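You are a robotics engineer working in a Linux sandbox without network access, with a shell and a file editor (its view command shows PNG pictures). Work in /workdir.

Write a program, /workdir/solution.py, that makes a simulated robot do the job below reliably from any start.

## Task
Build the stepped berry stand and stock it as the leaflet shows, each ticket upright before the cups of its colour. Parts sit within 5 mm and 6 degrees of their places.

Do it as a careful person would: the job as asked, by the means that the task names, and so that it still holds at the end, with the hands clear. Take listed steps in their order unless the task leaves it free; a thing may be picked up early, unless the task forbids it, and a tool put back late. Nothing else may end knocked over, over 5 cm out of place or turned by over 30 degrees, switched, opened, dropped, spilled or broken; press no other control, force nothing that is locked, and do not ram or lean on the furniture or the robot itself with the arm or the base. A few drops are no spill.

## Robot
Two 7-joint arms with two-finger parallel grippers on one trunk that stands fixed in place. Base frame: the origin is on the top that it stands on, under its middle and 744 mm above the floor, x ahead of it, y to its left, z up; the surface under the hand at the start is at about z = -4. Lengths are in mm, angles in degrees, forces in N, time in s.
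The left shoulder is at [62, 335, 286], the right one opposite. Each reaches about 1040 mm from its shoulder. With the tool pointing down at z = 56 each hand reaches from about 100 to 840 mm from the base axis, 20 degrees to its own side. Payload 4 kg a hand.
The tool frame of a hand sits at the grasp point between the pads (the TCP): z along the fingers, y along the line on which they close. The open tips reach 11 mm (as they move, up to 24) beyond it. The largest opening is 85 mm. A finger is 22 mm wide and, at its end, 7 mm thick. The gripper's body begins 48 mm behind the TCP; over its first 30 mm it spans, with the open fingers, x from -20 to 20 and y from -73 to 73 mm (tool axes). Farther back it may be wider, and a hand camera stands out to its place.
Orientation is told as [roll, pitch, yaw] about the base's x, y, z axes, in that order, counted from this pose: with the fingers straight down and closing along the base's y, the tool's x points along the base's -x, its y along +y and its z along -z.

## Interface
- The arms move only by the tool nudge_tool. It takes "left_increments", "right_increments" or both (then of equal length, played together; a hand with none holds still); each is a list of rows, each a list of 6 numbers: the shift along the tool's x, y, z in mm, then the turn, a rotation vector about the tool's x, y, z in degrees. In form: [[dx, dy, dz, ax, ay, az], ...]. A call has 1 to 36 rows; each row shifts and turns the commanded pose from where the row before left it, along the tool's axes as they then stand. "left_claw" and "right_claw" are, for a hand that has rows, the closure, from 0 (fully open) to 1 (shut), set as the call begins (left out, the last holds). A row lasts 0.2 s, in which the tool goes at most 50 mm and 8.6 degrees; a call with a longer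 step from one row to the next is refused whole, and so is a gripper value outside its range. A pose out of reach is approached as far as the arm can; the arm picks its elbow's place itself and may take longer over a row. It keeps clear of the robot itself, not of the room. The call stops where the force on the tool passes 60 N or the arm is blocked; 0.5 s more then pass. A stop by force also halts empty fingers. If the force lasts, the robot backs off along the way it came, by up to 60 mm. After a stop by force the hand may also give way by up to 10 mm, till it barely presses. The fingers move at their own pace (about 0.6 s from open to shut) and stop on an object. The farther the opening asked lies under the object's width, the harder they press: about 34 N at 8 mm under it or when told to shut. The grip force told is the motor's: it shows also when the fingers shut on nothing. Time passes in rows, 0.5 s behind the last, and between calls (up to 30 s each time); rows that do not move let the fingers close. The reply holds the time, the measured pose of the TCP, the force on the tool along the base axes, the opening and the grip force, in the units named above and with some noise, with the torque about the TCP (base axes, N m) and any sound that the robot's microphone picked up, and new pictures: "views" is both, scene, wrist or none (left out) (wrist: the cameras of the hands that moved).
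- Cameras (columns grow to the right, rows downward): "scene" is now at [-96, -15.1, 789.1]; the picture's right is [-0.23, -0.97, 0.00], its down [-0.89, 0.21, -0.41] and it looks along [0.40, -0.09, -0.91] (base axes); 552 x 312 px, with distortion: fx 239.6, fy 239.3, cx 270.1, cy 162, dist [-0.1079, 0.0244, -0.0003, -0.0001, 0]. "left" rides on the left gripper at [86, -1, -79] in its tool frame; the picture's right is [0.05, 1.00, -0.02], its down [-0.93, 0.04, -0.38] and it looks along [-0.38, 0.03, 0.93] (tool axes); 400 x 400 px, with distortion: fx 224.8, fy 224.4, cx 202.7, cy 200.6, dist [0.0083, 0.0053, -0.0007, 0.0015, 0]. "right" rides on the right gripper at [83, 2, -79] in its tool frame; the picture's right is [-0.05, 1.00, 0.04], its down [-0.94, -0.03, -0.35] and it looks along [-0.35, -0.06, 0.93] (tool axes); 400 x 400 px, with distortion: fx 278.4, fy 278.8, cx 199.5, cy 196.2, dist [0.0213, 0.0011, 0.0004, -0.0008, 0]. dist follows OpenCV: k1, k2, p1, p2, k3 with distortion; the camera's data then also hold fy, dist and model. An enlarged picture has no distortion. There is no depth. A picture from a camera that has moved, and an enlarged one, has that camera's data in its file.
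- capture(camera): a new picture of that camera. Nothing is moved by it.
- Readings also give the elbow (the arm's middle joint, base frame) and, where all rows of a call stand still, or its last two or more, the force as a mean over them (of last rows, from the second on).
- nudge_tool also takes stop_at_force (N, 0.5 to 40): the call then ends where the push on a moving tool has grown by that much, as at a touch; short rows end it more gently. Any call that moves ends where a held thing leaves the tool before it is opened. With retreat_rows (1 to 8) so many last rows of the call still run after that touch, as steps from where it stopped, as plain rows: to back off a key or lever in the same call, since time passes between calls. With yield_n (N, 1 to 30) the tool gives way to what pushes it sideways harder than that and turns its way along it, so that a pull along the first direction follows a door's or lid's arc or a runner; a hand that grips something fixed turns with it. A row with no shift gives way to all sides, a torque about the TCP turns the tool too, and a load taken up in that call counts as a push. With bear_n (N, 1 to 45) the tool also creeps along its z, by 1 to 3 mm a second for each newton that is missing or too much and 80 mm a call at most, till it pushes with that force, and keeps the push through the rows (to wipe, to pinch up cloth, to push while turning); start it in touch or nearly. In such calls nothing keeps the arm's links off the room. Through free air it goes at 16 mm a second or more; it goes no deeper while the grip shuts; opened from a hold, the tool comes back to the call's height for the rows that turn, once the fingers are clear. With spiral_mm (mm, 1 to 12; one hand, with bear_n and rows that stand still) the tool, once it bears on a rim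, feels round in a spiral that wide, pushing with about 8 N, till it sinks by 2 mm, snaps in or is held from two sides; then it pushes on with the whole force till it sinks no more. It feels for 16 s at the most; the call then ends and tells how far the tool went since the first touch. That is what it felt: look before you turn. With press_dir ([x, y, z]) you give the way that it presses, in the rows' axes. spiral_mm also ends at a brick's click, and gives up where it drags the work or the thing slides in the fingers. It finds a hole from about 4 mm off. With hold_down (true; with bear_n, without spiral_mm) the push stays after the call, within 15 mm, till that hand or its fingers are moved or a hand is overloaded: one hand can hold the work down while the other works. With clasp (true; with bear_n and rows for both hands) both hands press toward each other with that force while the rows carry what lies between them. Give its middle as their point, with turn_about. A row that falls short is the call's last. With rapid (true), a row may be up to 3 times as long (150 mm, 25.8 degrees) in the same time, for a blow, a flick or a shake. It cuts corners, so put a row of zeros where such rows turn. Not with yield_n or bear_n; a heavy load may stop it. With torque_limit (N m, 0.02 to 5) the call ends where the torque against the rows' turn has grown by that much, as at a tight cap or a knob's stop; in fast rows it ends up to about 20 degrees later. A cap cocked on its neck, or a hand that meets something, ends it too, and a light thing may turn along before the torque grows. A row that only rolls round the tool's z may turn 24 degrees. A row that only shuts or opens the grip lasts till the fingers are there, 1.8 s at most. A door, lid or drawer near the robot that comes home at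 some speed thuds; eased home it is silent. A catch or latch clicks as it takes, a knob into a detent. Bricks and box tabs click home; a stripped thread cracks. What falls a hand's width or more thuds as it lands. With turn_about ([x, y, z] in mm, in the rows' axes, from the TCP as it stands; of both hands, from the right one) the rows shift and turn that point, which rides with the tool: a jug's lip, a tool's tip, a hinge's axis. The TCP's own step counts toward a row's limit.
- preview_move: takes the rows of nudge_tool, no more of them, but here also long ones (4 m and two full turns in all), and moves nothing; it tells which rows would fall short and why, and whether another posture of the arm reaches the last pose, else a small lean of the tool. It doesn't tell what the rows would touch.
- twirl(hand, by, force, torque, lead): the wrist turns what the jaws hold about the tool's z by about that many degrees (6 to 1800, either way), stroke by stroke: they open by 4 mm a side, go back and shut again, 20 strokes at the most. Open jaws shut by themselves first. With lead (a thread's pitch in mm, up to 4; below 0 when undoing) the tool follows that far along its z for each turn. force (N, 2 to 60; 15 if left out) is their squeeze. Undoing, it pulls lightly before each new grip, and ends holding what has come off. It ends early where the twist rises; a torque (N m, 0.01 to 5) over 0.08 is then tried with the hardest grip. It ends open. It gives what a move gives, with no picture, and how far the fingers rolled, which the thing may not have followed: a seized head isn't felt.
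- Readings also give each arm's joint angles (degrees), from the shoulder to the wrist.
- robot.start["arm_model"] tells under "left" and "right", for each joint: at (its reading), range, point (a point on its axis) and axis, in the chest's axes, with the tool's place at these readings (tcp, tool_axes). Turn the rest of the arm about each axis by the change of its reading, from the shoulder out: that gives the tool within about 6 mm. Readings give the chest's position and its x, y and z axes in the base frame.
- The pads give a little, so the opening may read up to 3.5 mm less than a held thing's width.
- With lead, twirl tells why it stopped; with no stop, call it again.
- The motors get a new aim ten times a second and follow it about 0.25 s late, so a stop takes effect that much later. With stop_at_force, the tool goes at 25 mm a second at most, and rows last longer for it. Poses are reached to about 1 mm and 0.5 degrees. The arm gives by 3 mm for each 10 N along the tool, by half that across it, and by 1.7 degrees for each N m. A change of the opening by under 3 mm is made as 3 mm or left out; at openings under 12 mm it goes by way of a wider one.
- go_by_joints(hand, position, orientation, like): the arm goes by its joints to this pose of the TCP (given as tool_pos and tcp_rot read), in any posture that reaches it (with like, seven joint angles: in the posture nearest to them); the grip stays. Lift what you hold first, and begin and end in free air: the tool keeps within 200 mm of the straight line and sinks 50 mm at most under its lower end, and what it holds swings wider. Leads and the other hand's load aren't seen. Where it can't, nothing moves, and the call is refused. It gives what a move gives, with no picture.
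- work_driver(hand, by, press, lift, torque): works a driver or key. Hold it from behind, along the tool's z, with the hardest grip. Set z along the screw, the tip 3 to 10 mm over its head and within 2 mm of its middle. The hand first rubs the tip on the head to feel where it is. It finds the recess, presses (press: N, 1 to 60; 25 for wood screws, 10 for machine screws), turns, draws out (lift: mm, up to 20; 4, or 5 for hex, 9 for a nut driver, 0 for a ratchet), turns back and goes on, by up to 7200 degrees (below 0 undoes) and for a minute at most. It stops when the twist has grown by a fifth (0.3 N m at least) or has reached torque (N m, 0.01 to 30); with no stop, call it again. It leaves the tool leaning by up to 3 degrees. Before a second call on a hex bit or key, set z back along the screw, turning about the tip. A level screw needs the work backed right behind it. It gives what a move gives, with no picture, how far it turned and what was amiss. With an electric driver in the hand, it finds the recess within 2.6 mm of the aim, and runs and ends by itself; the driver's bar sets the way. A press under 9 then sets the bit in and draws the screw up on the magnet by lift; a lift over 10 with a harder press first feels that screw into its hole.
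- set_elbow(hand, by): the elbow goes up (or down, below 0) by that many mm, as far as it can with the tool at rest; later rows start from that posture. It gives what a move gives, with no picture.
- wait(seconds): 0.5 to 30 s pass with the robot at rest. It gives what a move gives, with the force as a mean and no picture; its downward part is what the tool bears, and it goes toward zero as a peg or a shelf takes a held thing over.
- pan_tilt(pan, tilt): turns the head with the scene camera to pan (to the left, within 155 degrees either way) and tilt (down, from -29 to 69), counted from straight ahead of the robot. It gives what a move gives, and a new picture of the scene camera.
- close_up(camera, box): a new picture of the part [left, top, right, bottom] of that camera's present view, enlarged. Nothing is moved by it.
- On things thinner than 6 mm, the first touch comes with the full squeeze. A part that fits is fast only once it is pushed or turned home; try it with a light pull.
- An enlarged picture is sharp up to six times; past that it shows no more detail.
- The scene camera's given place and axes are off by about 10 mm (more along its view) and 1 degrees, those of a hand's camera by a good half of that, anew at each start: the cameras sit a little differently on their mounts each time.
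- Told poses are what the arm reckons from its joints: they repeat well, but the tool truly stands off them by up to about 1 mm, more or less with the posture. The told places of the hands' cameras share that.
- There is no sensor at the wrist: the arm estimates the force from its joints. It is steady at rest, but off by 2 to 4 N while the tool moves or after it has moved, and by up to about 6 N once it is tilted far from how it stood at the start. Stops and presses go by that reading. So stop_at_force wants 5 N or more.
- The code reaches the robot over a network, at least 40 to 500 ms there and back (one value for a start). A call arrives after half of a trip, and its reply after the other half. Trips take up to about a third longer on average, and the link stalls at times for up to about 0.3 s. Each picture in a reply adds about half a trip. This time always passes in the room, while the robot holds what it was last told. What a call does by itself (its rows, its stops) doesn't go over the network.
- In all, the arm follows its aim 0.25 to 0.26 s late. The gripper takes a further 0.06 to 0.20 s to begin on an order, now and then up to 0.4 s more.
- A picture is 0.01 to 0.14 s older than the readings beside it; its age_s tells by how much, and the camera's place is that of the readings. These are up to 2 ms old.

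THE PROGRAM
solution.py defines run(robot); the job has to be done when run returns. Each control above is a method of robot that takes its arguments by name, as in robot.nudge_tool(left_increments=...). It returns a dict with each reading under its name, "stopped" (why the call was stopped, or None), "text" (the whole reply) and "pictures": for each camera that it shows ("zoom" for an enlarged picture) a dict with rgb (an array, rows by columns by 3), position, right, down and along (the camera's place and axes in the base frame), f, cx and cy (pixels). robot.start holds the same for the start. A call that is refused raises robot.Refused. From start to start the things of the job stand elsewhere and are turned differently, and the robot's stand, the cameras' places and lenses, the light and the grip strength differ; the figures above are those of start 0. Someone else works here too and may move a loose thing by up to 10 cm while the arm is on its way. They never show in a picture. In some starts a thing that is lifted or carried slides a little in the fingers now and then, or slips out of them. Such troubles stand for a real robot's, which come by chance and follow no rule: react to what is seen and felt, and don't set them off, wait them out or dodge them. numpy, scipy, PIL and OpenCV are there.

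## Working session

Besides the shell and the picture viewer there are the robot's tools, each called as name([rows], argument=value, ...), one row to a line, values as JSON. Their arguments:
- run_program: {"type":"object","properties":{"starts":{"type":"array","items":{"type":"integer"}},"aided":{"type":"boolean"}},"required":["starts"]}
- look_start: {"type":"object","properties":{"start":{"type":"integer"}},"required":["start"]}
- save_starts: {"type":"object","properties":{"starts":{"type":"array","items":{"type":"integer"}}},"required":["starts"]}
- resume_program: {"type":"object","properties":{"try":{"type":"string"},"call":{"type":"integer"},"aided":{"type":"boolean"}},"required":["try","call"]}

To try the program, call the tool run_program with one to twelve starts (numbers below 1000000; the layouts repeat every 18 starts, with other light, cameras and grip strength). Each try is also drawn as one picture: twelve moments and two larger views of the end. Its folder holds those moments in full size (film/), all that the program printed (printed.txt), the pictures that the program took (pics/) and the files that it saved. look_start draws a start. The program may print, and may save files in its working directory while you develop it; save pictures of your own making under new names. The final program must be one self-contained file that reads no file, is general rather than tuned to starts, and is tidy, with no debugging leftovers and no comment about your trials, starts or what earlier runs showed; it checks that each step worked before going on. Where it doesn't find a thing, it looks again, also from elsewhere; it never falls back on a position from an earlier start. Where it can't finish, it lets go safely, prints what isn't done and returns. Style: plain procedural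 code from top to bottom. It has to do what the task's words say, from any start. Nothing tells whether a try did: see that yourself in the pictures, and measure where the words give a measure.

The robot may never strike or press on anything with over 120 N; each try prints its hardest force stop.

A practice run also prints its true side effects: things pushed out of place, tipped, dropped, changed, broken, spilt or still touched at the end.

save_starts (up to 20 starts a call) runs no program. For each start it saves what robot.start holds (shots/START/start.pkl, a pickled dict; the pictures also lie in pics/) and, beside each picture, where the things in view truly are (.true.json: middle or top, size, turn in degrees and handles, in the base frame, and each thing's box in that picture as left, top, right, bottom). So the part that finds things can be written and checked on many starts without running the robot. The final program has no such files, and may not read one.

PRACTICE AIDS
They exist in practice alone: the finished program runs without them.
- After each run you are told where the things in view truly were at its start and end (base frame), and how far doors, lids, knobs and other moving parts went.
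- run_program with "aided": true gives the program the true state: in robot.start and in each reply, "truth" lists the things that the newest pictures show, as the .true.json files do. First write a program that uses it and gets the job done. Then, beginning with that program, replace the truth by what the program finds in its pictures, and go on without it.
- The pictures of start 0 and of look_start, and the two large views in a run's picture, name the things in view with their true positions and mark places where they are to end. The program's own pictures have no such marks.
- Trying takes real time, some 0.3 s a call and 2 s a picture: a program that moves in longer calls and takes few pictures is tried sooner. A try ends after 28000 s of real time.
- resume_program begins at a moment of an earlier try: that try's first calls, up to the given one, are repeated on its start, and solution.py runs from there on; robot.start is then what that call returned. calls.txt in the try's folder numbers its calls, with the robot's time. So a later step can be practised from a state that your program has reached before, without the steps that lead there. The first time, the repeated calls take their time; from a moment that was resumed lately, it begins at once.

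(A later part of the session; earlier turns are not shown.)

View /workdir/pics/m0.png

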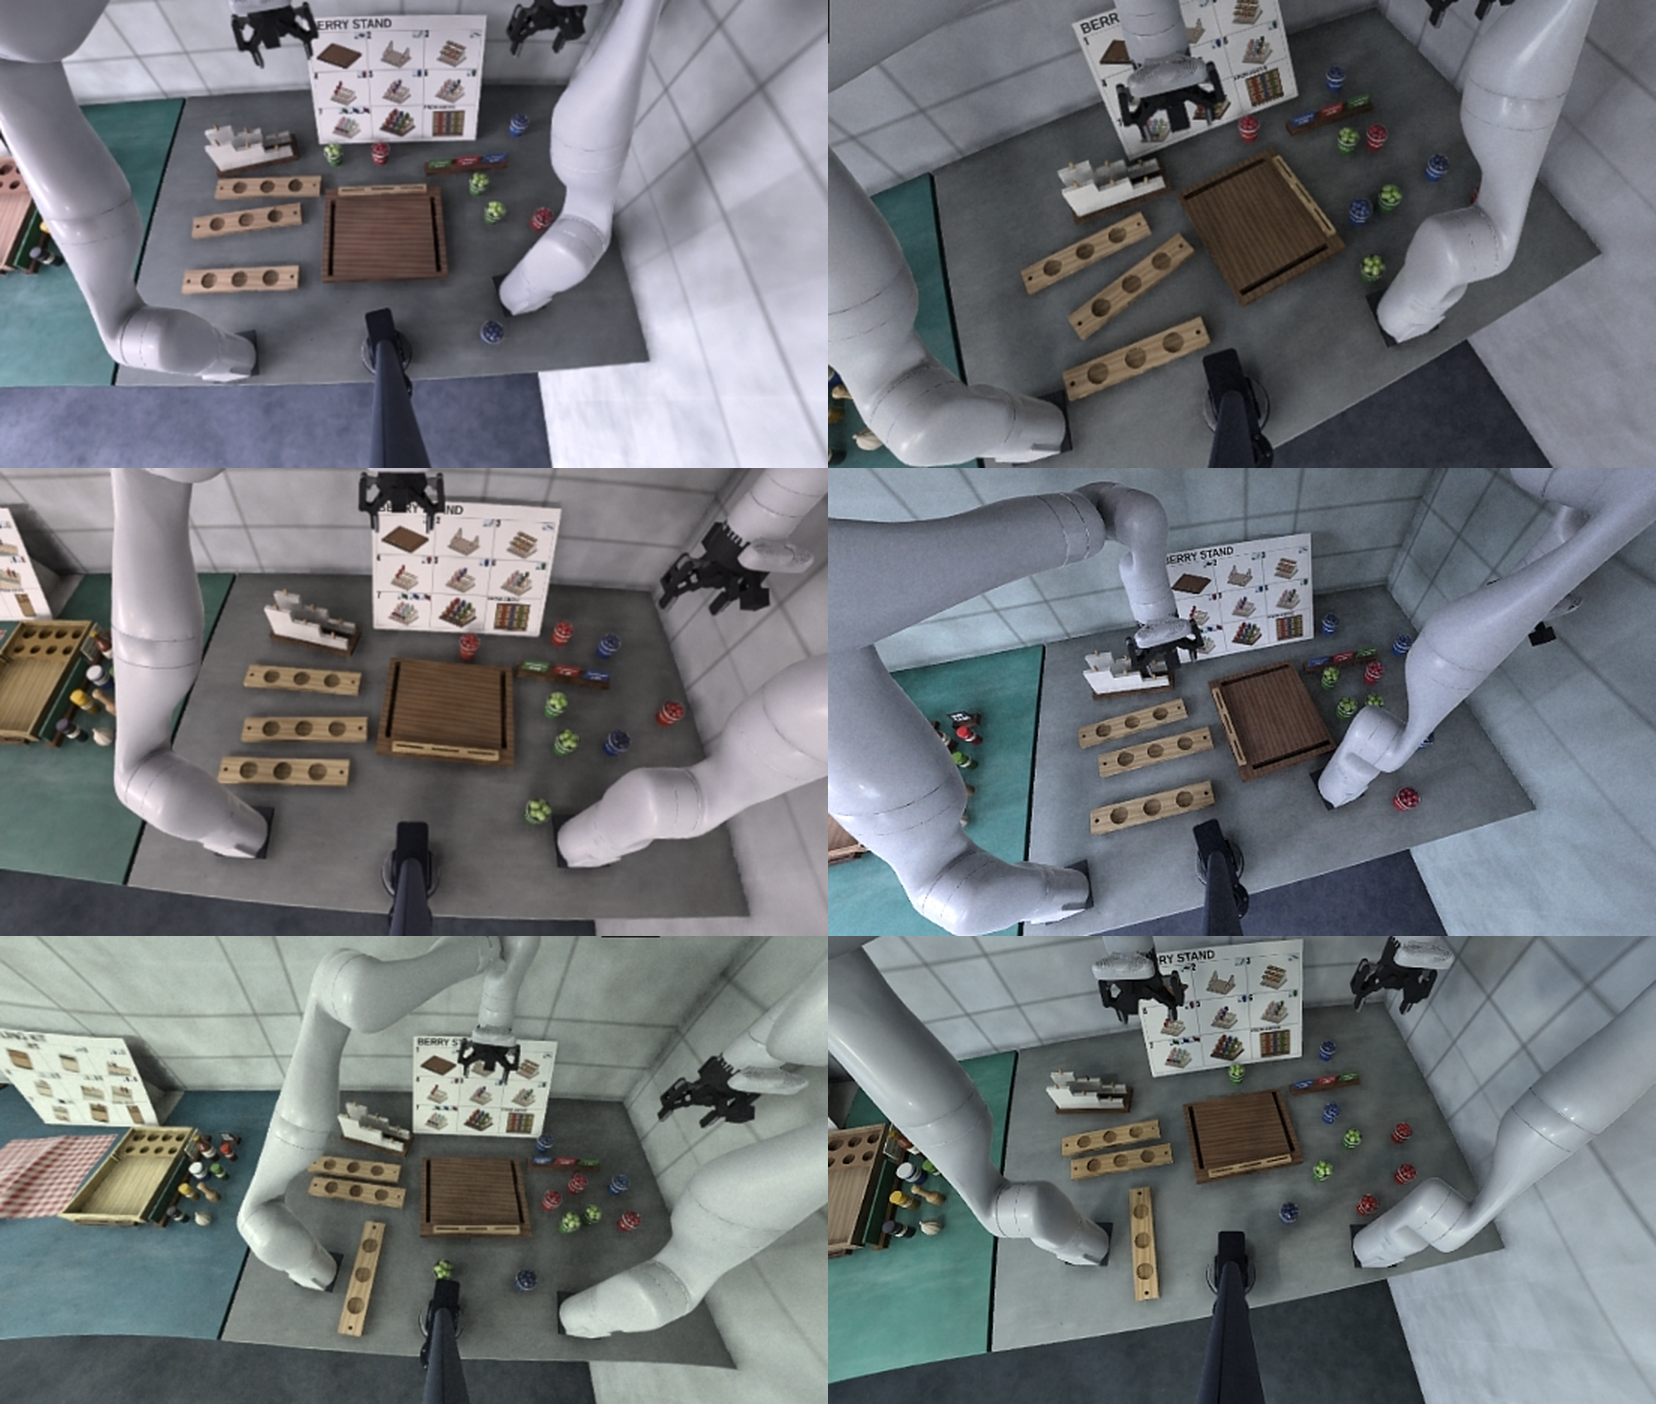

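View /workdir/pics/m1.png

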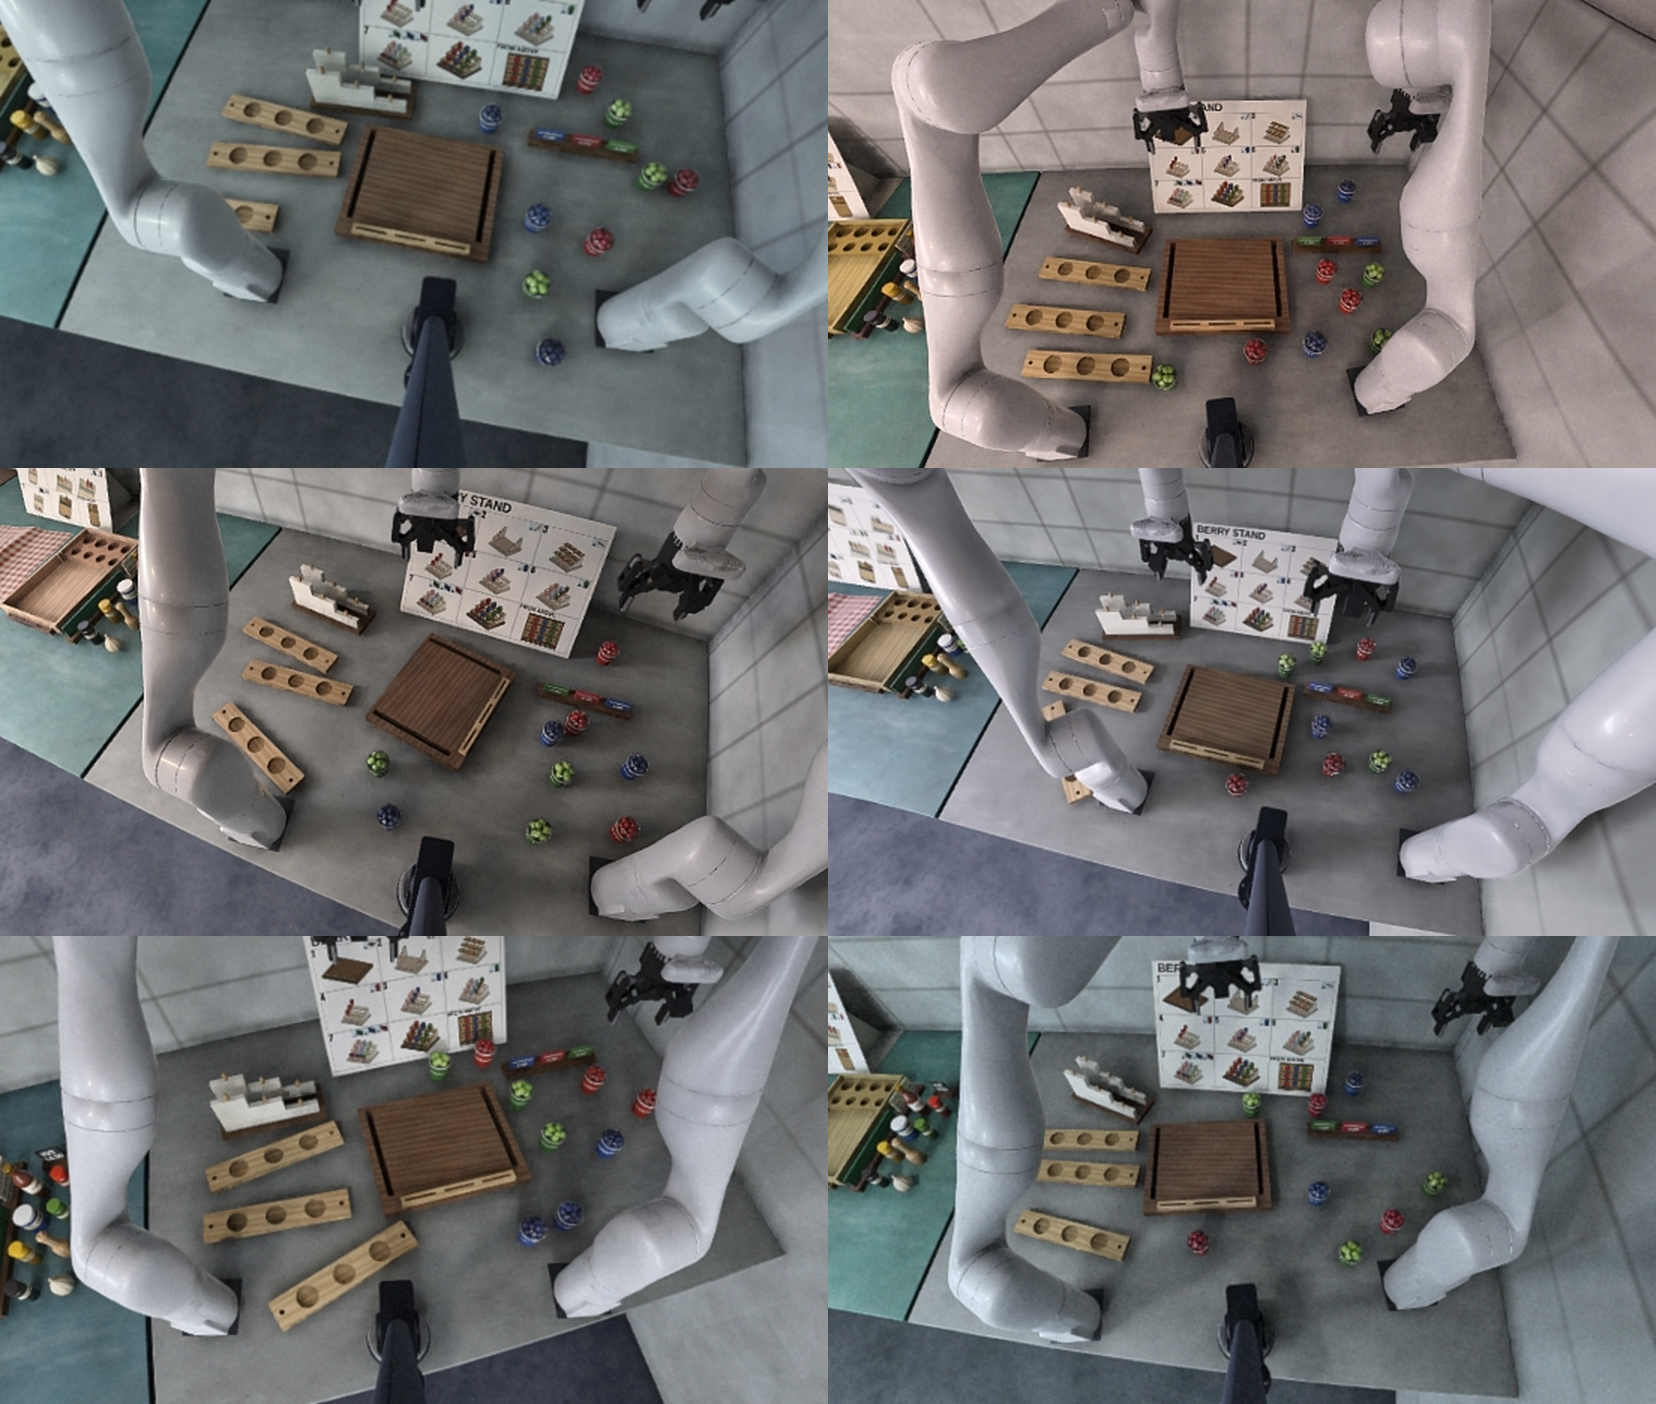

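View /workdir/pics/m2.png

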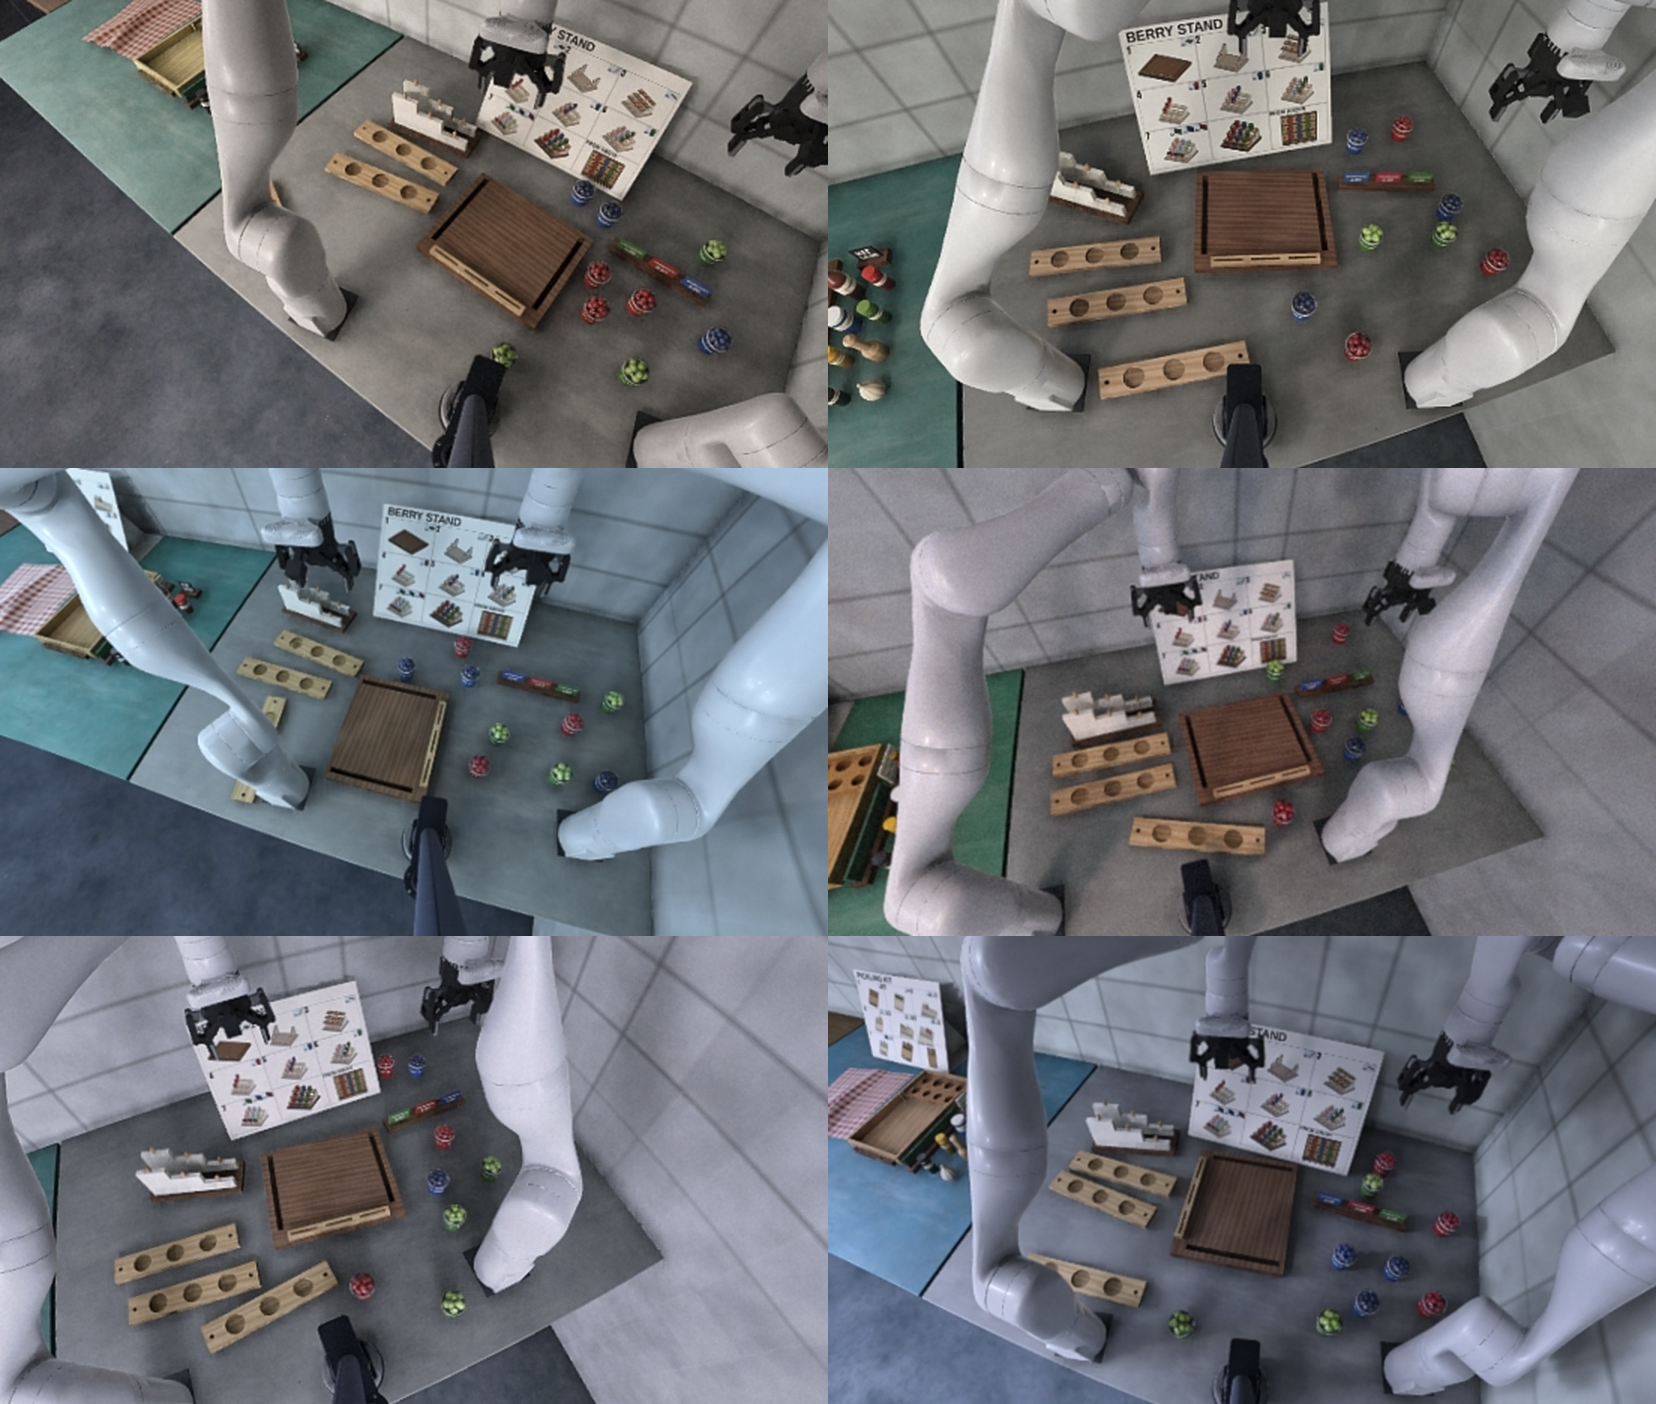

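```bash
cd /workdir; cat > solution.py <<'EOF'
import numpy as np
def run(robot):
    r = robot.nudge_tool(left_increments=[[0,40,0,0,0,0]]*5)
    print(r['text'])
    r = robot.close_up(camera='scene', box=[200,0,330,100])
    print(r['text'], {k:(v if k!='rgb' else v.shape) for k,v in r['pictures']['zoom'].items()})
    r = robot.pan_tilt(pan=-10, tilt=40)
    r = robot.close_up(camera='scene', box=[215,110,335,210])
    r = robot.pan_tilt(pan=-13.3, tilt=65.9)
    r = robot.close_up(camera='scene', box=[205,110,305,200])
    r = robot.close_up(camera='scene', box=[120,70,220,160])
    r = robot.close_up(camera='scene', box=[280,85,360,160])
    r = robot.close_up(camera='left', box=[220,150,400,280])
    print(r['text'], {k:(v if k!='rgb' else v.shape) for k,v in r['pictures']['zoom'].items()})
    r = robot.close_up(camera='left', box=[0,0,400,400])
    print(r['text'], {k:(v if k!='rgb' else v.shape) for k,v in r['pictures']['zoom'].items()})
    print(r.get('truth'))
EOF
python3 - <<'EOF'
import json,pickle
for s in range(18):
    d=pickle.load(open(f'/workdir/shots/{s}/start.pkl','rb'))
    th={}
    for c in ['scene','left','right']:
        for t in json.load(open(f'/workdir/shots/{s}/pics/000_{c}.true.json'))['things']:
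            th[(t['name'],tuple(t['centre']))]=t
    print('---',s,d['left_tool_pos'],d['left_tcp_rot'],d['right_tool_pos'],d['right_tcp_rot'],d['head pan, tilt'],[ (p['f'],p['rgb'].shape) for p in d['pictures'].values()])
    seen=set()
    for k,t in sorted(th.items()):
        if 'berry cup' in k[0]: continue
        if k[0] in ('grooved plinth','stepped side','cup tread') or 'ticket' in k[0]:
            print('  ',k[0],t['centre'],t['size'] if k[0] not in seen else '',t['yaw'],t['foot_top_z'] if k[0] not in seen else '', end=';'); seen.add(k[0])
    print('\n   cups',[(k[0][0],t['centre'][:2]) for k,t in sorted(th.items()) if 'berry cup' in k[0]],[t['size'] for k,t in th.items() if 'berry cup' in k[0]][0])
EOF
```

```text
--- 0 [537.3, 76.5, 340.4] [0.0, 0.1, 0.0] [466.2, -419.9, 333.7] [0.0, -0.1, 0.0] [-13.3, 65.9] [(239.6, (312, 552, 3)), (278.4, (400, 400, 3)), (224.8, (400, 400, 3))]
   blueberry ticket [426.0, -389.0, 20.0] [57.0, 4.0, 41.0] 84.0 [0.0, 40.0];   cranberry ticket [434.0, -314.0, 20.0] [57.0, 4.0, 41.0] -96.0 [0.0, 40.0];   cup tread [240.0, 306.0, 2.0] [281.0, 55.0, 13.0] -100.0 [-4.0, 9.0];   cup tread [396.0, 281.0, 2.0]  -94.0 ;   cup tread [483.0, 219.0, 2.0]  -101.0 ;   gooseberry ticket [441.0, -240.0, 20.0] [57.0, 4.0, 41.0] 84.0 [0.0, 40.0];   grooved plinth [284.0, -54.0, 13.0] [295.0, 246.0, 35.0] 79.0 [-4.0, 30.0];   stepped side [573.0, 243.0, 60.0] [201.0, 12.0, 120.0] 91.0 [0.0, 120.0];   stepped side [623.0, 244.0, 60.0]  91.0 ;
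   cups [('b', [-14.0, -230.0]), ('b', [522.0, -497.0]), ('c', [223.0, -445.0]), ('c', [508.0, -92.0]), ('g', [266.0, -332.0]), ('g', [355.0, -320.0]), ('g', [531.0, 30.0])] [48.0, 48.0, 67.0]
--- 1 [373.9, -37.0, 272.9] [0.0, 0.0, 0.0] [439.5, -544.0, 306.2] [0.0, 0.0, 0.0] [-18.2, 62.4] [(303.0, (312, 552, 3)), (235.1, (400, 400, 3)), (239.8, (400, 400, 3))]
   blueberry ticket [530.0, -310.0, 14.0] [53.0, 4.0, 38.0] 95.0 [-5.0, 33.0];   cranberry ticket [536.0, -380.0, 14.0] [53.0, 4.0, 38.0] -85.0 [-5.0, 33.0];   cup tread [131.0, 145.0, -3.0] [261.0, 51.0, 12.0] -84.0 [-9.0, 3.0];   cup tread [270.0, 125.0, -3.0]  -66.0 ;   cup tread [366.0, 202.0, -3.0]  -78.0 ;   grooved plinth [323.0, -140.0, 7.0] [274.0, 228.0, 32.0] 13.0 [-9.0, 23.0];   stepped side [459.0, 112.0, 51.0] [187.0, 11.0, 112.0] 94.0 [-5.0, 106.0];   stepped side [506.0, 116.0, 51.0]  94.0 ;
   cups [('b', [272.0, -333.0]), ('b', [320.0, -533.0]), ('b', [625.0, -427.0]), ('c', [228.0, -596.0]), ('c', [433.0, -444.0]), ('c', [541.0, -188.0]), ('g', [282.0, -401.0]), ('g', [442.0, -379.0])] [45.0, 44.0, 62.0]
--- 2 [542.8, 31.6, 333.2] [0.0, -0.1, 0.0] [370.2, -447.0, 335.2] [0.0, 0.0, 0.0] [2.0, 60.4] [(260.9, (312, 552, 3)), (275.3, (400, 400, 3)), (291.3, (400, 400, 3))]
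   blueberry ticket [442.0, -431.0, 14.0] [56.0, 4.0, 40.0] 82.0 [-6.0, 35.0];   cranberry ticket [453.0, -357.0, 14.0] [56.0, 4.0, 40.0] -98.0 [-6.0, 35.0];   cup tread [192.0, 274.0, -3.0] [277.0, 54.0, 13.0] -89.0 [-10.0, 3.0];   cup tread [292.0, 244.0, -3.0]  -88.0 ;   cup tread [423.0, 271.0, -3.0]  -94.0 ;   grooved plinth [351.0, -73.0, 7.0] [291.0, 243.0, 34.0] -94.0 [-10.0, 24.0];   stepped side [538.0, 266.0, 54.0] [199.0, 12.0, 119.0] 76.0 [-6.0, 113.0];   stepped side [587.0, 253.0, 54.0]  76.0 ;
   cups [('b', [266.0, -439.0]), ('b', [531.0, -480.0]), ('c', [343.0, -589.0]), ('c', [516.0, -127.0]), ('c', [566.0, -366.0]), ('g', [115.0, -242.0]), ('g', [265.0, -323.0]), ('g', [357.0, -315.0])] [48.0, 47.0, 66.0]
--- 3 [374.0, -41.1, 254.3] [0.0, 0.0, 0.0] [171.3, -661.8, 280.7] [0.0, 0.0, 0.0] [-20.8, 60.1] [(218.6, (312, 552, 3)), (254.6, (400, 400, 3)), (224.2, (400, 400, 3))]
   blueberry ticket [410.0, -461.0, 21.0] [60.0, 4.0, 43.0] 82.0 [0.0, 42.0];   cranberry ticket [399.0, -539.0, 21.0] [60.0, 4.0, 43.0] -98.0 [-1.0, 42.0];   cup tread [174.0, 109.0, 2.0] [295.0, 58.0, 14.0] 84.0 [-5.0, 9.0];   cup tread [314.0, 65.0, 2.0]  -95.0 ;   cup tread [421.0, 105.0, 2.0]  -92.0 ;   grooved plinth [305.0, -252.0, 14.0] [310.0, 259.0, 36.0] 178.0 [-5.0, 32.0];   stepped side [532.0, 79.0, 63.0] [212.0, 13.0, 126.0] 77.0 [0.0, 126.0];   stepped side [585.0, 67.0, 63.0]  77.0 ;
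   cups [('b', [84.0, -595.0]), ('b', [372.0, -736.0]), ('b', [531.0, -567.0]), ('c', [-36.0, -458.0]), ('c', [88.0, -450.0]), ('c', [312.0, -590.0]), ('g', [219.0, -526.0]), ('g', [341.0, -461.0])] [51.0, 50.0, 71.0]
--- 4 [543.1, -19.3, 281.0] [0.0, 0.0, 0.0] [431.1, -455.0, 333.4] [0.1, 0.0, 0.0] [11.5, 58.5] [(205.4, (312, 552, 3)), (287.2, (400, 400, 3)), (239.5, (400, 400, 3))]
   blueberry ticket [499.0, -238.0, 17.0] [59.0, 4.0, 42.0] -83.0 [-4.0, 37.0];   cranberry ticket [509.0, -314.0, 16.0] [59.0, 4.0, 42.0] -83.0 [-5.0, 37.0];   cup tread [72.0, 213.0, -2.0] [288.0, 56.0, 14.0] -178.0 [-9.0, 5.0];   cup tread [304.0, 300.0, -2.0]  -89.0 ;   cup tread [382.0, 333.0, -2.0]  -88.0 ;   grooved plinth [350.0, -39.0, 9.0] [303.0, 253.0, 36.0] -80.0 [-9.0, 27.0];   stepped side [487.0, 297.0, 57.0] [207.0, 13.0, 123.0] 81.0 [-4.0, 119.0];   stepped side [538.0, 289.0, 57.0]  81.0 ;
   cups [('b', [122.0, -191.0]), ('b', [448.0, -473.0]), ('b', [565.0, -249.0]), ('c', [331.0, -486.0]), ('c', [360.0, -263.0]), ('c', [428.0, -342.0]), ('g', [111.0, 14.0]), ('g', [330.0, -375.0])] [50.0, 49.0, 69.0]
--- 5 [429.8, 164.6, 329.9] [0.0, 0.1, 0.0] [458.9, -291.0, 343.3] [0.0, 0.0, 0.0] [0.2, 65.7] [(233.7, (312, 552, 3)), (288.9, (400, 400, 3)), (251.2, (400, 400, 3))]
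   blueberry ticket [503.0, -196.0, 22.0] [52.0, 4.0, 37.0] -77.0 [3.0, 41.0];   cranberry ticket [519.0, -263.0, 22.0] [52.0, 4.0, 37.0] -77.0 [3.0, 41.0];   cup tread [71.0, 203.0, 6.0] [258.0, 50.0, 12.0] -170.0 [0.0, 12.0];   cup tread [271.0, 281.0, 6.0]  -79.0 ;   cup tread [340.0, 320.0, 6.0]  -77.0 ;   grooved plinth [353.0, -22.0, 16.0] [271.0, 226.0, 32.0] -77.0 [0.0, 32.0];   stepped side [435.0, 386.0, 59.0] [185.0, 11.0, 111.0] 91.0 [3.0, 114.0];   stepped side [482.0, 387.0, 59.0]  91.0 ;
   cups [('b', [133.0, -131.0]), ('b', [409.0, -261.0]), ('b', [628.0, -278.0]), ('c', [154.0, -322.0]), ('c', [235.0, -433.0]), ('c', [353.0, -447.0]), ('g', [240.0, -220.0]), ('g', [330.0, -306.0])] [45.0, 44.0, 62.0]
--- 6 [441.9, 127.5, 286.7] [0.0, 0.0, -0.1] [459.6, -289.8, 313.6] [-0.1, 0.0, 0.0] [7.4, 68.8] [(290.7, (312, 552, 3)), (286.2, (400, 400, 3)), (227.4, (400, 400, 3))]
   blueberry ticket [410.0, -184.0, 21.0] [55.0, 4.0, 39.0] -93.0 [1.0, 40.0];   cranberry ticket [406.0, -256.0, 20.0] [55.0, 4.0, 39.0] -93.0 [1.0, 40.0];   cup tread [171.0, 457.0, 3.0] [269.0, 53.0, 13.0] 90.0 [-3.0, 10.0];   cup tread [294.0, 359.0, 3.0]  -89.0 ;   cup tread [391.0, 361.0, 3.0]  -99.0 ;   grooved plinth [263.0, 53.0, 14.0] [283.0, 236.0, 33.0] -94.0 [-3.0, 30.0];   stepped side [441.0, 205.0, 59.0] [193.0, 12.0, 115.0] 88.0 [1.0, 116.0];   stepped side [490.0, 204.0, 59.0]  88.0 ;
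   cups [('b', [-10.0, -194.0]), ('b', [226.0, -165.0]), ('b', [430.0, -64.0]), ('c', [194.0, -277.0]), ('c', [338.0, -446.0]), ('c', [559.0, -266.0]), ('g', [101.0, -166.0]), ('g', [342.0, -383.0])] [46.0, 46.0, 64.0]
--- 7 [542.3, 35.1, 303.3] [0.0, 0.0, 0.0] [488.8, -444.2, 291.6] [0.0, 0.0, 0.0] [-9.0, 54.5] [(245.8, (312, 552, 3)), (252.8, (400, 400, 3)), (284.9, (400, 400, 3))]
   blueberry ticket [427.0, -433.0, 16.0] [60.0, 4.0, 43.0] 82.0 [-6.0, 37.0];   cranberry ticket [439.0, -354.0, 16.0] [60.0, 4.0, 43.0] -98.0 [-6.0, 37.0];   cup tread [201.0, 293.0, -3.0] [297.0, 58.0, 14.0] 81.0 [-10.0, 4.0];   cup tread [319.0, 358.0, -3.0]  -102.0 ;   cup tread [445.0, 294.0, -3.0]  -105.0 ;   grooved plinth [368.0, -36.0, 8.0] [312.0, 260.0, 37.0] -97.0 [-10.0, 27.0];   stepped side [560.0, 278.0, 58.0] [213.0, 13.0, 127.0] 63.0 [-6.0, 122.0];   stepped side [608.0, 254.0, 58.0]  63.0 ;
   cups [('b', [174.0, -217.0]), ('b', [531.0, -306.0]), ('b', [609.0, -430.0]), ('c', [177.0, -87.0]), ('c', [265.0, -329.0]), ('c', [353.0, -294.0]), ('g', [147.0, 110.0]), ('g', [154.0, -368.0])] [51.0, 51.0, 71.0]
--- 8 [534.8, 95.6, 261.3] [0.0, 0.0, 0.0] [460.9, -287.6, 291.2] [0.0, -0.1, 0.0] [11.2, 59.6] [(280.1, (312, 552, 3)), (236.9, (400, 400, 3)), (233.8, (400, 400, 3))]
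   blueberry ticket [439.0, -339.0, 20.0] [52.0, 4.0, 37.0] 84.0 [2.0, 38.0];   cranberry ticket [446.0, -271.0, 20.0] [52.0, 4.0, 37.0] -96.0 [1.0, 39.0];   cup tread [207.0, 398.0, 4.0] [255.0, 50.0, 12.0] -121.0 [-2.0, 10.0];   cup tread [373.0, 366.0, 4.0]  -96.0 ;   cup tread [474.0, 421.0, 4.0]  -109.0 ;   grooved plinth [396.0, 38.0, 14.0] [268.0, 224.0, 31.0] -21.0 [-2.0, 29.0];   stepped side [576.0, 355.0, 56.0] [183.0, 11.0, 109.0] 73.0 [2.0, 111.0];   stepped side [620.0, 342.0, 56.0]  73.0 ;
   cups [('b', [111.0, 93.0]), ('b', [297.0, -364.0]), ('b', [341.0, -196.0]), ('c', [166.0, -338.0]), ('c', [375.0, -246.0]), ('c', [576.0, -322.0]), ('g', [209.0, 136.0]), ('g', [255.0, -217.0])] [44.0, 43.0, 61.0]
--- 9 [460.3, 287.6, 278.1] [0.1, 0.1, -0.1] [373.2, -45.8, 334.0] [0.0, 0.0, 0.1] [14.0, 61.5] [(240.3, (312, 552, 3)), (278.5, (400, 400, 3)), (290.5, (400, 400, 3))]
   blueberry ticket [417.0, -58.0, 21.0] [56.0, 4.0, 40.0] 89.0 [1.0, 42.0];   cranberry ticket [416.0, -132.0, 21.0] [56.0, 4.0, 40.0] -91.0 [1.0, 42.0];   cup tread [118.0, 518.0, 4.0] [277.0, 54.0, 13.0] -139.0 [-3.0, 10.0];   cup tread [286.0, 525.0, 4.0]  -93.0 ;   cup tread [387.0, 523.0, 4.0]  -99.0 ;   grooved plinth [294.0, 150.0, 14.0] [291.0, 242.0, 34.0] -90.0 [-3.0, 31.0];   stepped side [496.0, 464.0, 61.0] [198.0, 12.0, 118.0] 102.0 [1.0, 120.0];   stepped side [545.0, 474.0, 61.0]  102.0 ;
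   cups [('b', [212.0, -281.0]), ('b', [307.0, -75.0]), ('b', [530.0, -277.0]), ('c', [123.0, 87.0]), ('c', [217.0, -112.0]), ('c', [567.0, -165.0]), ('g', [247.0, -216.0]), ('g', [524.0, -39.0])] [48.0, 47.0, 66.0]
--- 10 [542.6, 28.7, 341.1] [0.0, -0.1, 0.0] [481.2, -454.8, 250.7] [0.0, -0.1, 0.0] [-3.6, 63.2] [(300.1, (312, 552, 3)), (243.0, (400, 400, 3)), (261.1, (400, 400, 3))]
   blueberry ticket [574.0, -308.0, 23.0] [58.0, 4.0, 41.0] 101.0 [3.0, 44.0];   cranberry ticket [589.0, -382.0, 23.0] [58.0, 4.0, 41.0] -79.0 [3.0, 44.0];   cup tread [115.0, 92.0, 5.0] [284.0, 56.0, 13.0] 121.0 [-1.0, 12.0];   cup tread [234.0, 224.0, 5.0]  -82.0 ;   cup tread [367.0, 239.0, 5.0]  -68.0 ;   grooved plinth [374.0, -105.0, 16.0] [299.0, 249.0, 35.0] -78.0 [-1.0, 34.0];   stepped side [456.0, 248.0, 64.0] [204.0, 12.0, 122.0] 101.0 [3.0, 124.0];   stepped side [507.0, 258.0, 64.0]  101.0 ;
   cups [('b', [171.0, -253.0]), ('b', [195.0, -328.0]), ('b', [350.0, -455.0]), ('c', [451.0, -568.0]), ('c', [518.0, -462.0]), ('c', [606.0, -226.0]), ('g', [370.0, -334.0]), ('g', [481.0, -286.0])] [49.0, 48.0, 68.0]
--- 11 [543.3, -15.4, 311.0] [0.1, 0.0, -0.1] [489.4, -490.5, 255.1] [0.0, 0.1, 0.0] [-5.2, 60.3] [(265.4, (312, 552, 3)), (252.7, (400, 400, 3)), (232.0, (400, 400, 3))]
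   blueberry ticket [417.0, -372.0, 23.0] [54.0, 4.0, 39.0] 80.0 [3.0, 42.0];   cranberry ticket [430.0, -301.0, 23.0] [54.0, 4.0, 39.0] -100.0 [3.0, 42.0];   cup tread [236.0, 362.0, 6.0] [267.0, 52.0, 13.0] -109.0 [-1.0, 12.0];   cup tread [388.0, 347.0, 6.0]  -100.0 ;   cup tread [483.0, 353.0, 6.0]  -98.0 ;   grooved plinth [374.0, 52.0, 16.0] [280.0, 234.0, 33.0] -93.0 [-1.0, 32.0];   stepped side [582.0, 306.0, 60.0] [191.0, 12.0, 114.0] 59.0 [3.0, 118.0];   stepped side [623.0, 281.0, 60.0]  59.0 ;
   cups [('b', [267.0, -185.0]), ('b', [560.0, -334.0]), ('c', [183.0, 77.0]), ('c', [186.0, -325.0]), ('c', [506.0, -227.0]), ('g', [128.0, -223.0]), ('g', [260.0, -442.0]), ('g', [525.0, -67.0])] [46.0, 45.0, 64.0]
--- 12 [443.5, 120.5, 300.2] [0.0, 0.0, 0.0] [464.7, -283.3, 316.1] [0.0, -0.1, 0.0] [22.4, 60.6] [(280.3, (312, 552, 3)), (281.2, (400, 400, 3)), (221.9, (400, 400, 3))]
   blueberry ticket [389.0, -341.0, 17.0] [56.0, 4.0, 40.0] 78.0 [-3.0, 37.0];   cranberry ticket [405.0, -269.0, 17.0] [56.0, 4.0, 40.0] -102.0 [-3.0, 37.0];   cup tread [177.0, 515.0, 0.0] [274.0, 54.0, 13.0] -128.0 [-7.0, 6.0];   cup tread [379.0, 365.0, 0.0]  -93.0 ;   cup tread [483.0, 355.0, 0.0]  -102.0 ;   grooved plinth [335.0, 50.0, 10.0] [288.0, 240.0, 34.0] -105.0 [-7.0, 27.0];   stepped side [551.0, 316.0, 56.0] [196.0, 12.0, 117.0] 84.0 [-3.0, 115.0];   stepped side [600.0, 311.0, 56.0]  84.0 ;
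   cups [('b', [287.0, -390.0]), ('b', [484.0, -136.0]), ('b', [517.0, -69.0]), ('c', [258.0, -155.0]), ('c', [309.0, -238.0]), ('c', [333.0, -142.0]), ('g', [105.0, -21.0]), ('g', [169.0, -248.0])] [47.0, 47.0, 65.0]
--- 13 [541.1, -49.8, 314.6] [0.0, 0.0, -0.1] [424.4, -462.4, 287.0] [0.0, 0.0, -0.1] [0.0, 60.7] [(296.7, (312, 552, 3)), (243.1, (400, 400, 3)), (281.3, (400, 400, 3))]
   blueberry ticket [493.0, -245.0, 17.0] [54.0, 4.0, 39.0] -90.0 [-2.0, 37.0];   cranberry ticket [493.0, -316.0, 17.0] [54.0, 4.0, 39.0] -90.0 [-2.0, 37.0];   cup tread [87.0, 125.0, 1.0] [266.0, 52.0, 13.0] -78.0 [-6.0, 7.0];   cup tread [216.0, 244.0, 1.0]  -80.0 ;   cup tread [315.0, 301.0, 1.0]  -83.0 ;   grooved plinth [400.0, -39.0, 11.0] [280.0, 234.0, 33.0] -88.0 [-6.0, 27.0];   stepped side [440.0, 339.0, 55.0] [191.0, 12.0, 114.0] 72.0 [-2.0, 112.0];   stepped side [486.0, 324.0, 55.0]  72.0 ;
   cups [('b', [197.0, -109.0]), ('b', [414.0, -437.0]), ('b', [596.0, -258.0]), ('c', [118.0, -199.0]), ('c', [283.0, -502.0]), ('c', [636.0, -374.0]), ('g', [340.0, -253.0]), ('g', [345.0, -407.0])] [46.0, 45.0, 64.0]
--- 14 [375.2, 265.9, 334.3] [0.0, -0.1, 0.0] [448.4, -101.8, 316.7] [0.0, 0.0, 0.0] [11.0, 60.0] [(231.4, (312, 552, 3)), (231.8, (400, 400, 3)), (257.3, (400, 400, 3))]
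   blueberry ticket [435.0, -163.0, 23.0] [55.0, 4.0, 39.0] 84.0 [4.0, 43.0];   cranberry ticket [427.0, -235.0, 23.0] [55.0, 4.0, 39.0] -96.0 [4.0, 43.0];   cup tread [141.0, 432.0, 6.0] [271.0, 53.0, 13.0] 2.0 [0.0, 13.0];   cup tread [340.0, 444.0, 6.0]  -98.0 ;   cup tread [435.0, 375.0, 6.0]  -105.0 ;   grooved plinth [227.0, 125.0, 17.0] [285.0, 237.0, 33.0] -5.0 [0.0, 33.0];   stepped side [559.0, 425.0, 62.0] [194.0, 12.0, 116.0] 76.0 [4.0, 120.0];   stepped side [607.0, 413.0, 62.0]  76.0 ;
   cups [('b', [184.0, -386.0]), ('b', [410.0, 116.0]), ('b', [416.0, -51.0]), ('c', [175.0, -92.0]), ('c', [319.0, -313.0]), ('c', [506.0, -23.0]), ('g', [261.0, -132.0]), ('g', [399.0, -423.0])] [47.0, 46.0, 65.0]
--- 15 [540.9, -53.2, 282.0] [0.0, 0.0, 0.0] [438.9, -543.9, 269.9] [0.0, 0.0, -0.1] [-14.5, 54.3] [(230.4, (312, 552, 3)), (237.4, (400, 400, 3)), (250.6, (400, 400, 3))]
   blueberry ticket [476.0, -423.0, 20.0] [60.0, 4.0, 43.0] 90.0 [-1.0, 42.0];   cranberry ticket [476.0, -503.0, 20.0] [60.0, 4.0, 43.0] -90.0 [-2.0, 42.0];   cup tread [146.0, -17.0, 1.0] [298.0, 58.0, 14.0] -108.0 [-6.0, 8.0];   cup tread [305.0, 157.0, 1.0]  -89.0 ;   cup tread [402.0, 154.0, 1.0]  90.0 ;   gooseberry ticket [476.0, -583.0, 20.0] [60.0, 4.0, 43.0] 90.0 [-1.0, 42.0];   grooved plinth [346.0, -192.0, 13.0] [313.0, 261.0, 37.0] -89.0 [-6.0, 31.0];   stepped side [474.0, 135.0, 62.0] [214.0, 13.0, 128.0] 92.0 [-1.0, 126.0];   stepped side [528.0, 137.0, 62.0]  92.0 ;
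   cups [('b', [254.0, -447.0]), ('b', [345.0, -668.0]), ('c', [142.0, -213.0]), ('c', [355.0, -397.0]), ('c', [655.0, -604.0]), ('g', [324.0, -522.0]), ('g', [550.0, -336.0])] [51.0, 51.0, 71.0]
--- 16 [543.3, -14.1, 297.6] [0.0, 0.0, 0.0] [465.8, -419.7, 267.5] [0.0, 0.0, 0.1] [-23.1, 56.6] [(268.3, (312, 552, 3)), (293.6, (400, 400, 3)), (264.3, (400, 400, 3))]
   blueberry ticket [472.0, -446.0, 20.0] [54.0, 4.0, 38.0] -89.0 [1.0, 39.0];   cranberry ticket [471.0, -375.0, 20.0] [54.0, 4.0, 38.0] -89.0 [1.0, 39.0];   cup tread [166.0, 105.0, 3.0] [265.0, 52.0, 12.0] -83.0 [-3.0, 10.0];   cup tread [248.0, 241.0, 3.0]  -95.0 ;   cup tread [345.0, 262.0, 3.0]  -94.0 ;   grooved plinth [370.0, -90.0, 14.0] [278.0, 232.0, 33.0] -98.0 [-3.0, 30.0];   stepped side [480.0, 193.0, 58.0] [190.0, 12.0, 113.0] 73.0 [1.0, 115.0];   stepped side [526.0, 179.0, 58.0]  73.0 ;
   cups [('b', [269.0, -303.0]), ('b', [605.0, -419.0]), ('c', [125.0, -71.0]), ('c', [370.0, -373.0]), ('c', [639.0, -342.0]), ('g', [26.0, -208.0]), ('g', [181.0, -295.0]), ('g', [250.0, -426.0])] [46.0, 45.0, 63.0]
--- 17 [537.0, 83.7, 297.7] [0.0, 0.1, -0.1] [454.6, -297.8, 341.9] [0.0, -0.1, -0.1] [6.3, 55.2] [(252.8, (312, 552, 3)), (257.6, (400, 400, 3)), (276.9, (400, 400, 3))]
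   blueberry ticket [439.0, -178.0, 22.0] [60.0, 4.0, 43.0] 78.0 [1.0, 43.0];   cranberry ticket [423.0, -255.0, 22.0] [60.0, 4.0, 43.0] -102.0 [1.0, 43.0];   cup tread [179.0, 373.0, 4.0] [294.0, 57.0, 14.0] -96.0 [-3.0, 10.0];   cup tread [394.0, 390.0, 4.0]  -107.0 ;   cup tread [476.0, 358.0, 4.0]  -102.0 ;   grooved plinth [403.0, 43.0, 15.0] [309.0, 258.0, 36.0] 174.0 [-3.0, 33.0];   stepped side [564.0, 348.0, 64.0] [211.0, 13.0, 126.0] 91.0 [1.0, 127.0];   stepped side [617.0, 349.0, 64.0]  91.0 ;
   cups [('b', [182.0, -246.0]), ('b', [269.0, -323.0]), ('b', [286.0, -203.0]), ('c', [191.0, -391.0]), ('c', [395.0, -466.0]), ('c', [561.0, -329.0]), ('g', [103.0, 128.0]), ('g', [136.0, -166.0])] [51.0, 50.0, 70.0]
```

run_program(starts=[0], aided=true)

```text
start 0: the program ran to its end; ended at 5 s after 10 calls; force stops 0; side effects: none; picture: runs/002_start0/film.png
truly, at the start (base frame, mm): grooved plinth middle [284.0, -54.0, 13.0], turned 79.0 degrees; stepped side middle [573.0, 243.0, 60.0], turned 91.0 degrees; stepped side middle [623.0, 244.0, 60.0], turned 91.0 degrees; cup tread middle [240.0, 306.0, 2.0], turned -100.0 degrees; cup tread middle [396.0, 281.0, 2.0], turned -94.0 degrees; cup tread middle [483.0, 219.0, 2.0], turned -101.0 degrees; cranberry cup middle [508.0, -92.0, 29.0], turned -59.0 degrees; cranberry cup middle [223.0, -445.0, 29.0], turned -78.0 degrees; cranberry ticket middle [434.0, -314.0, 20.0], turned -96.0 degrees; blueberry cup middle [-14.0, -230.0, 29.0], turned 25.0 degrees; blueberry cup middle [522.0, -497.0, 29.0], turned 37.0 degrees; blueberry ticket middle [426.0, -389.0, 20.0], turned 84.0 degrees; gooseberry cup middle [355.0, -320.0, 29.0], turned 167.0 degrees; gooseberry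 cup middle [266.0, -332.0, 29.0], turned 93.0 degrees; gooseberry cup middle [531.0, 30.0, 29.0], turned 74.0 degrees; gooseberry ticket middle [441.0, -240.0, 20.0], turned 84.0 degrees
truly, at the end (base frame, mm): grooved plinth middle [284.0, -54.0, 13.0], turned 79.0 degrees; stepped side middle [573.0, 243.0, 60.0], turned 91.0 degrees; stepped side middle [623.0, 244.0, 60.0], turned 91.0 degrees; cup tread middle [240.0, 306.0, 2.0], turned -100.0 degrees; cup tread middle [396.0, 281.0, 2.0], turned -94.0 degrees; cup tread middle [483.0, 219.0, 2.0], turned -101.0 degrees; cranberry cup middle [508.0, -92.0, 29.0], turned -59.0 degrees; cranberry cup middle [223.0, -445.0, 29.0], turned -78.0 degrees; cranberry ticket middle [434.0, -314.0, 20.0], turned -96.0 degrees; blueberry cup middle [-14.0, -230.0, 29.0], turned 25.0 degrees; blueberry cup middle [522.0, -497.0, 29.0], turned 37.0 degrees; blueberry ticket middle [426.0, -389.0, 20.0], turned 84.0 degrees; gooseberry cup middle [355.0, -320.0, 29.0], turned 167.0 degrees; gooseberry cup middle [266.0, -332.0, 29.0], turned 93.0 degrees; gooseberry cup middle [531.0, 30.0, 29.0], turned 74.0 degrees; gooseberry ticket middle [441.0, -240.0, 20.0], turned 84.0 degrees
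 of its own {'position': array([451.6, 276. , 418.5]), 'right': array([-0.0514,  0.9986,  0.0146]), 'down': array([0.9265, 0.0423, 0.374 ]), 'along': array([ 0.3729,  0.0328, -0.9273]), 'f': 226.5, 'cx': 203.3, 'cy': 200.1, 'age_s': 0.102, 'rgb': (400, 400, 3)}
[{'name': 'grooved plinth', 'centre': [284.0, -54.0, 13.0], 'size': [295.0, 246.0, 35.0], 'yaw': 79.0, 'tilt': 0, 'foot_top_z': [-4.0, 30.0]}, {'name': 'stepped side', 'centre': [573.0, 243.0, 60.0], 'size': [201.0, 12.0, 120.0], 'yaw': 91.0, 'tilt': 0, 'foot_top_z': [0.0, 120.0]}, {'name': 'stepped side', 'centre': [623.0, 244.0, 60.0], 'size': [201.0, 12.0, 120.0], 'yaw': 91.0, 'tilt': 0, 'foot_top_z': [0.0, 120.0]}, {'name': 'cup tread', 'centre': [240.0, 306.0, 2.0], 'size': [281.0, 55.0, 13.0], 'yaw': -100.0, 'tilt': 0, 'foot_top_z': [-4.0, 9.0]}, {'name': 'cup tread', 'centre': [396.0, 281.0, 2.0], 'size': [281.0, 55.0, 13.0], 'yaw': -94.0, 'tilt': 0, 'foot_top_z': [-4.0, 9.0]}, {'name': 'cup tread', 'centre': [483.0, 219.0, 2.0], 'size': [281.0, 55.0, 13.0], 'yaw': -101.0, 'tilt': 0, 'foot_top_z': [-4.0, 9.0]}, {'name': 'cranberry cup', 'centre': [508.0, -92.0, 29.0], 'size': [48.0, 48.0, 67.0], 'yaw': -59.0, 'tilt': 0, 'foot_top_z': [-4.0, 63.0]}, {'name': 'cranberry cup', 'centre': [223.0, -445.0, 29.0], 'size': [48.0, 48.0, 67.0], 'yaw': -78.0, 'tilt': 0, 'foot_top_z': [-4.0, 63.0]}, {'name': 'cranberry ticket', 'centre': [434.0, -314.0, 20.0], 'size': [57.0, 4.0, 41.0], 'yaw': -96.0, 'tilt': 0, 'foot_top_z': [0.0, 40.0]}, {'name': 'blueberry cup', 'centre': [-14.0, -230.0, 29.0], 'size': [48.0, 48.0, 67.0], 'yaw': 25.0, 'tilt': 0, 'foot_top_z': [-4.0, 63.0]}, {'name': 'blueberry cup', 'centre': [522.0, -497.0, 29.0], 'size': [48.0, 48.0, 67.0], 'yaw': 37.0, 'tilt': 0, 'foot_top_z': [-4.0, 63.0]}, {'name':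 'blueberry ticket', 'centre': [426.0, -389.0, 20.0], 'size': [57.0, 4.0, 41.0], 'yaw': 84.0, 'tilt': 0, 'foot_top_z': [0.0, 40.0]}, {'name': 'gooseberry cup', 'centre': [355.0, -320.0, 29.0], 'size': [48.0, 48.0, 67.0], 'yaw': 167.0, 'tilt': 0, 'foot_top_z': [-4.0, 63.0]}, {'name': 'gooseberry cup', 'centre': [266.0, -332.0, 29.0], 'size': [48.0, 48.0, 67.0], 'yaw': 93.0, 'tilt': 0, 'foot_top_z': [-4.0, 63.0]}, {'name': 'gooseberry cup', 'centre': [531.0, 30.0, 29.0], 'size': [48.0, 48.0, 67.0], 'yaw': 74.0, 'tilt': 0, 'foot_top_z': [-4.0, 63.0]}, {'name': 'gooseberry ticket', 'centre': [441.0, -240.0, 20.0], 'size': [57.0, 4.0, 41.0], 'yaw': 84.0, 'tilt': 0, 'foot_top_z': [0.0, 40.0]}]
```

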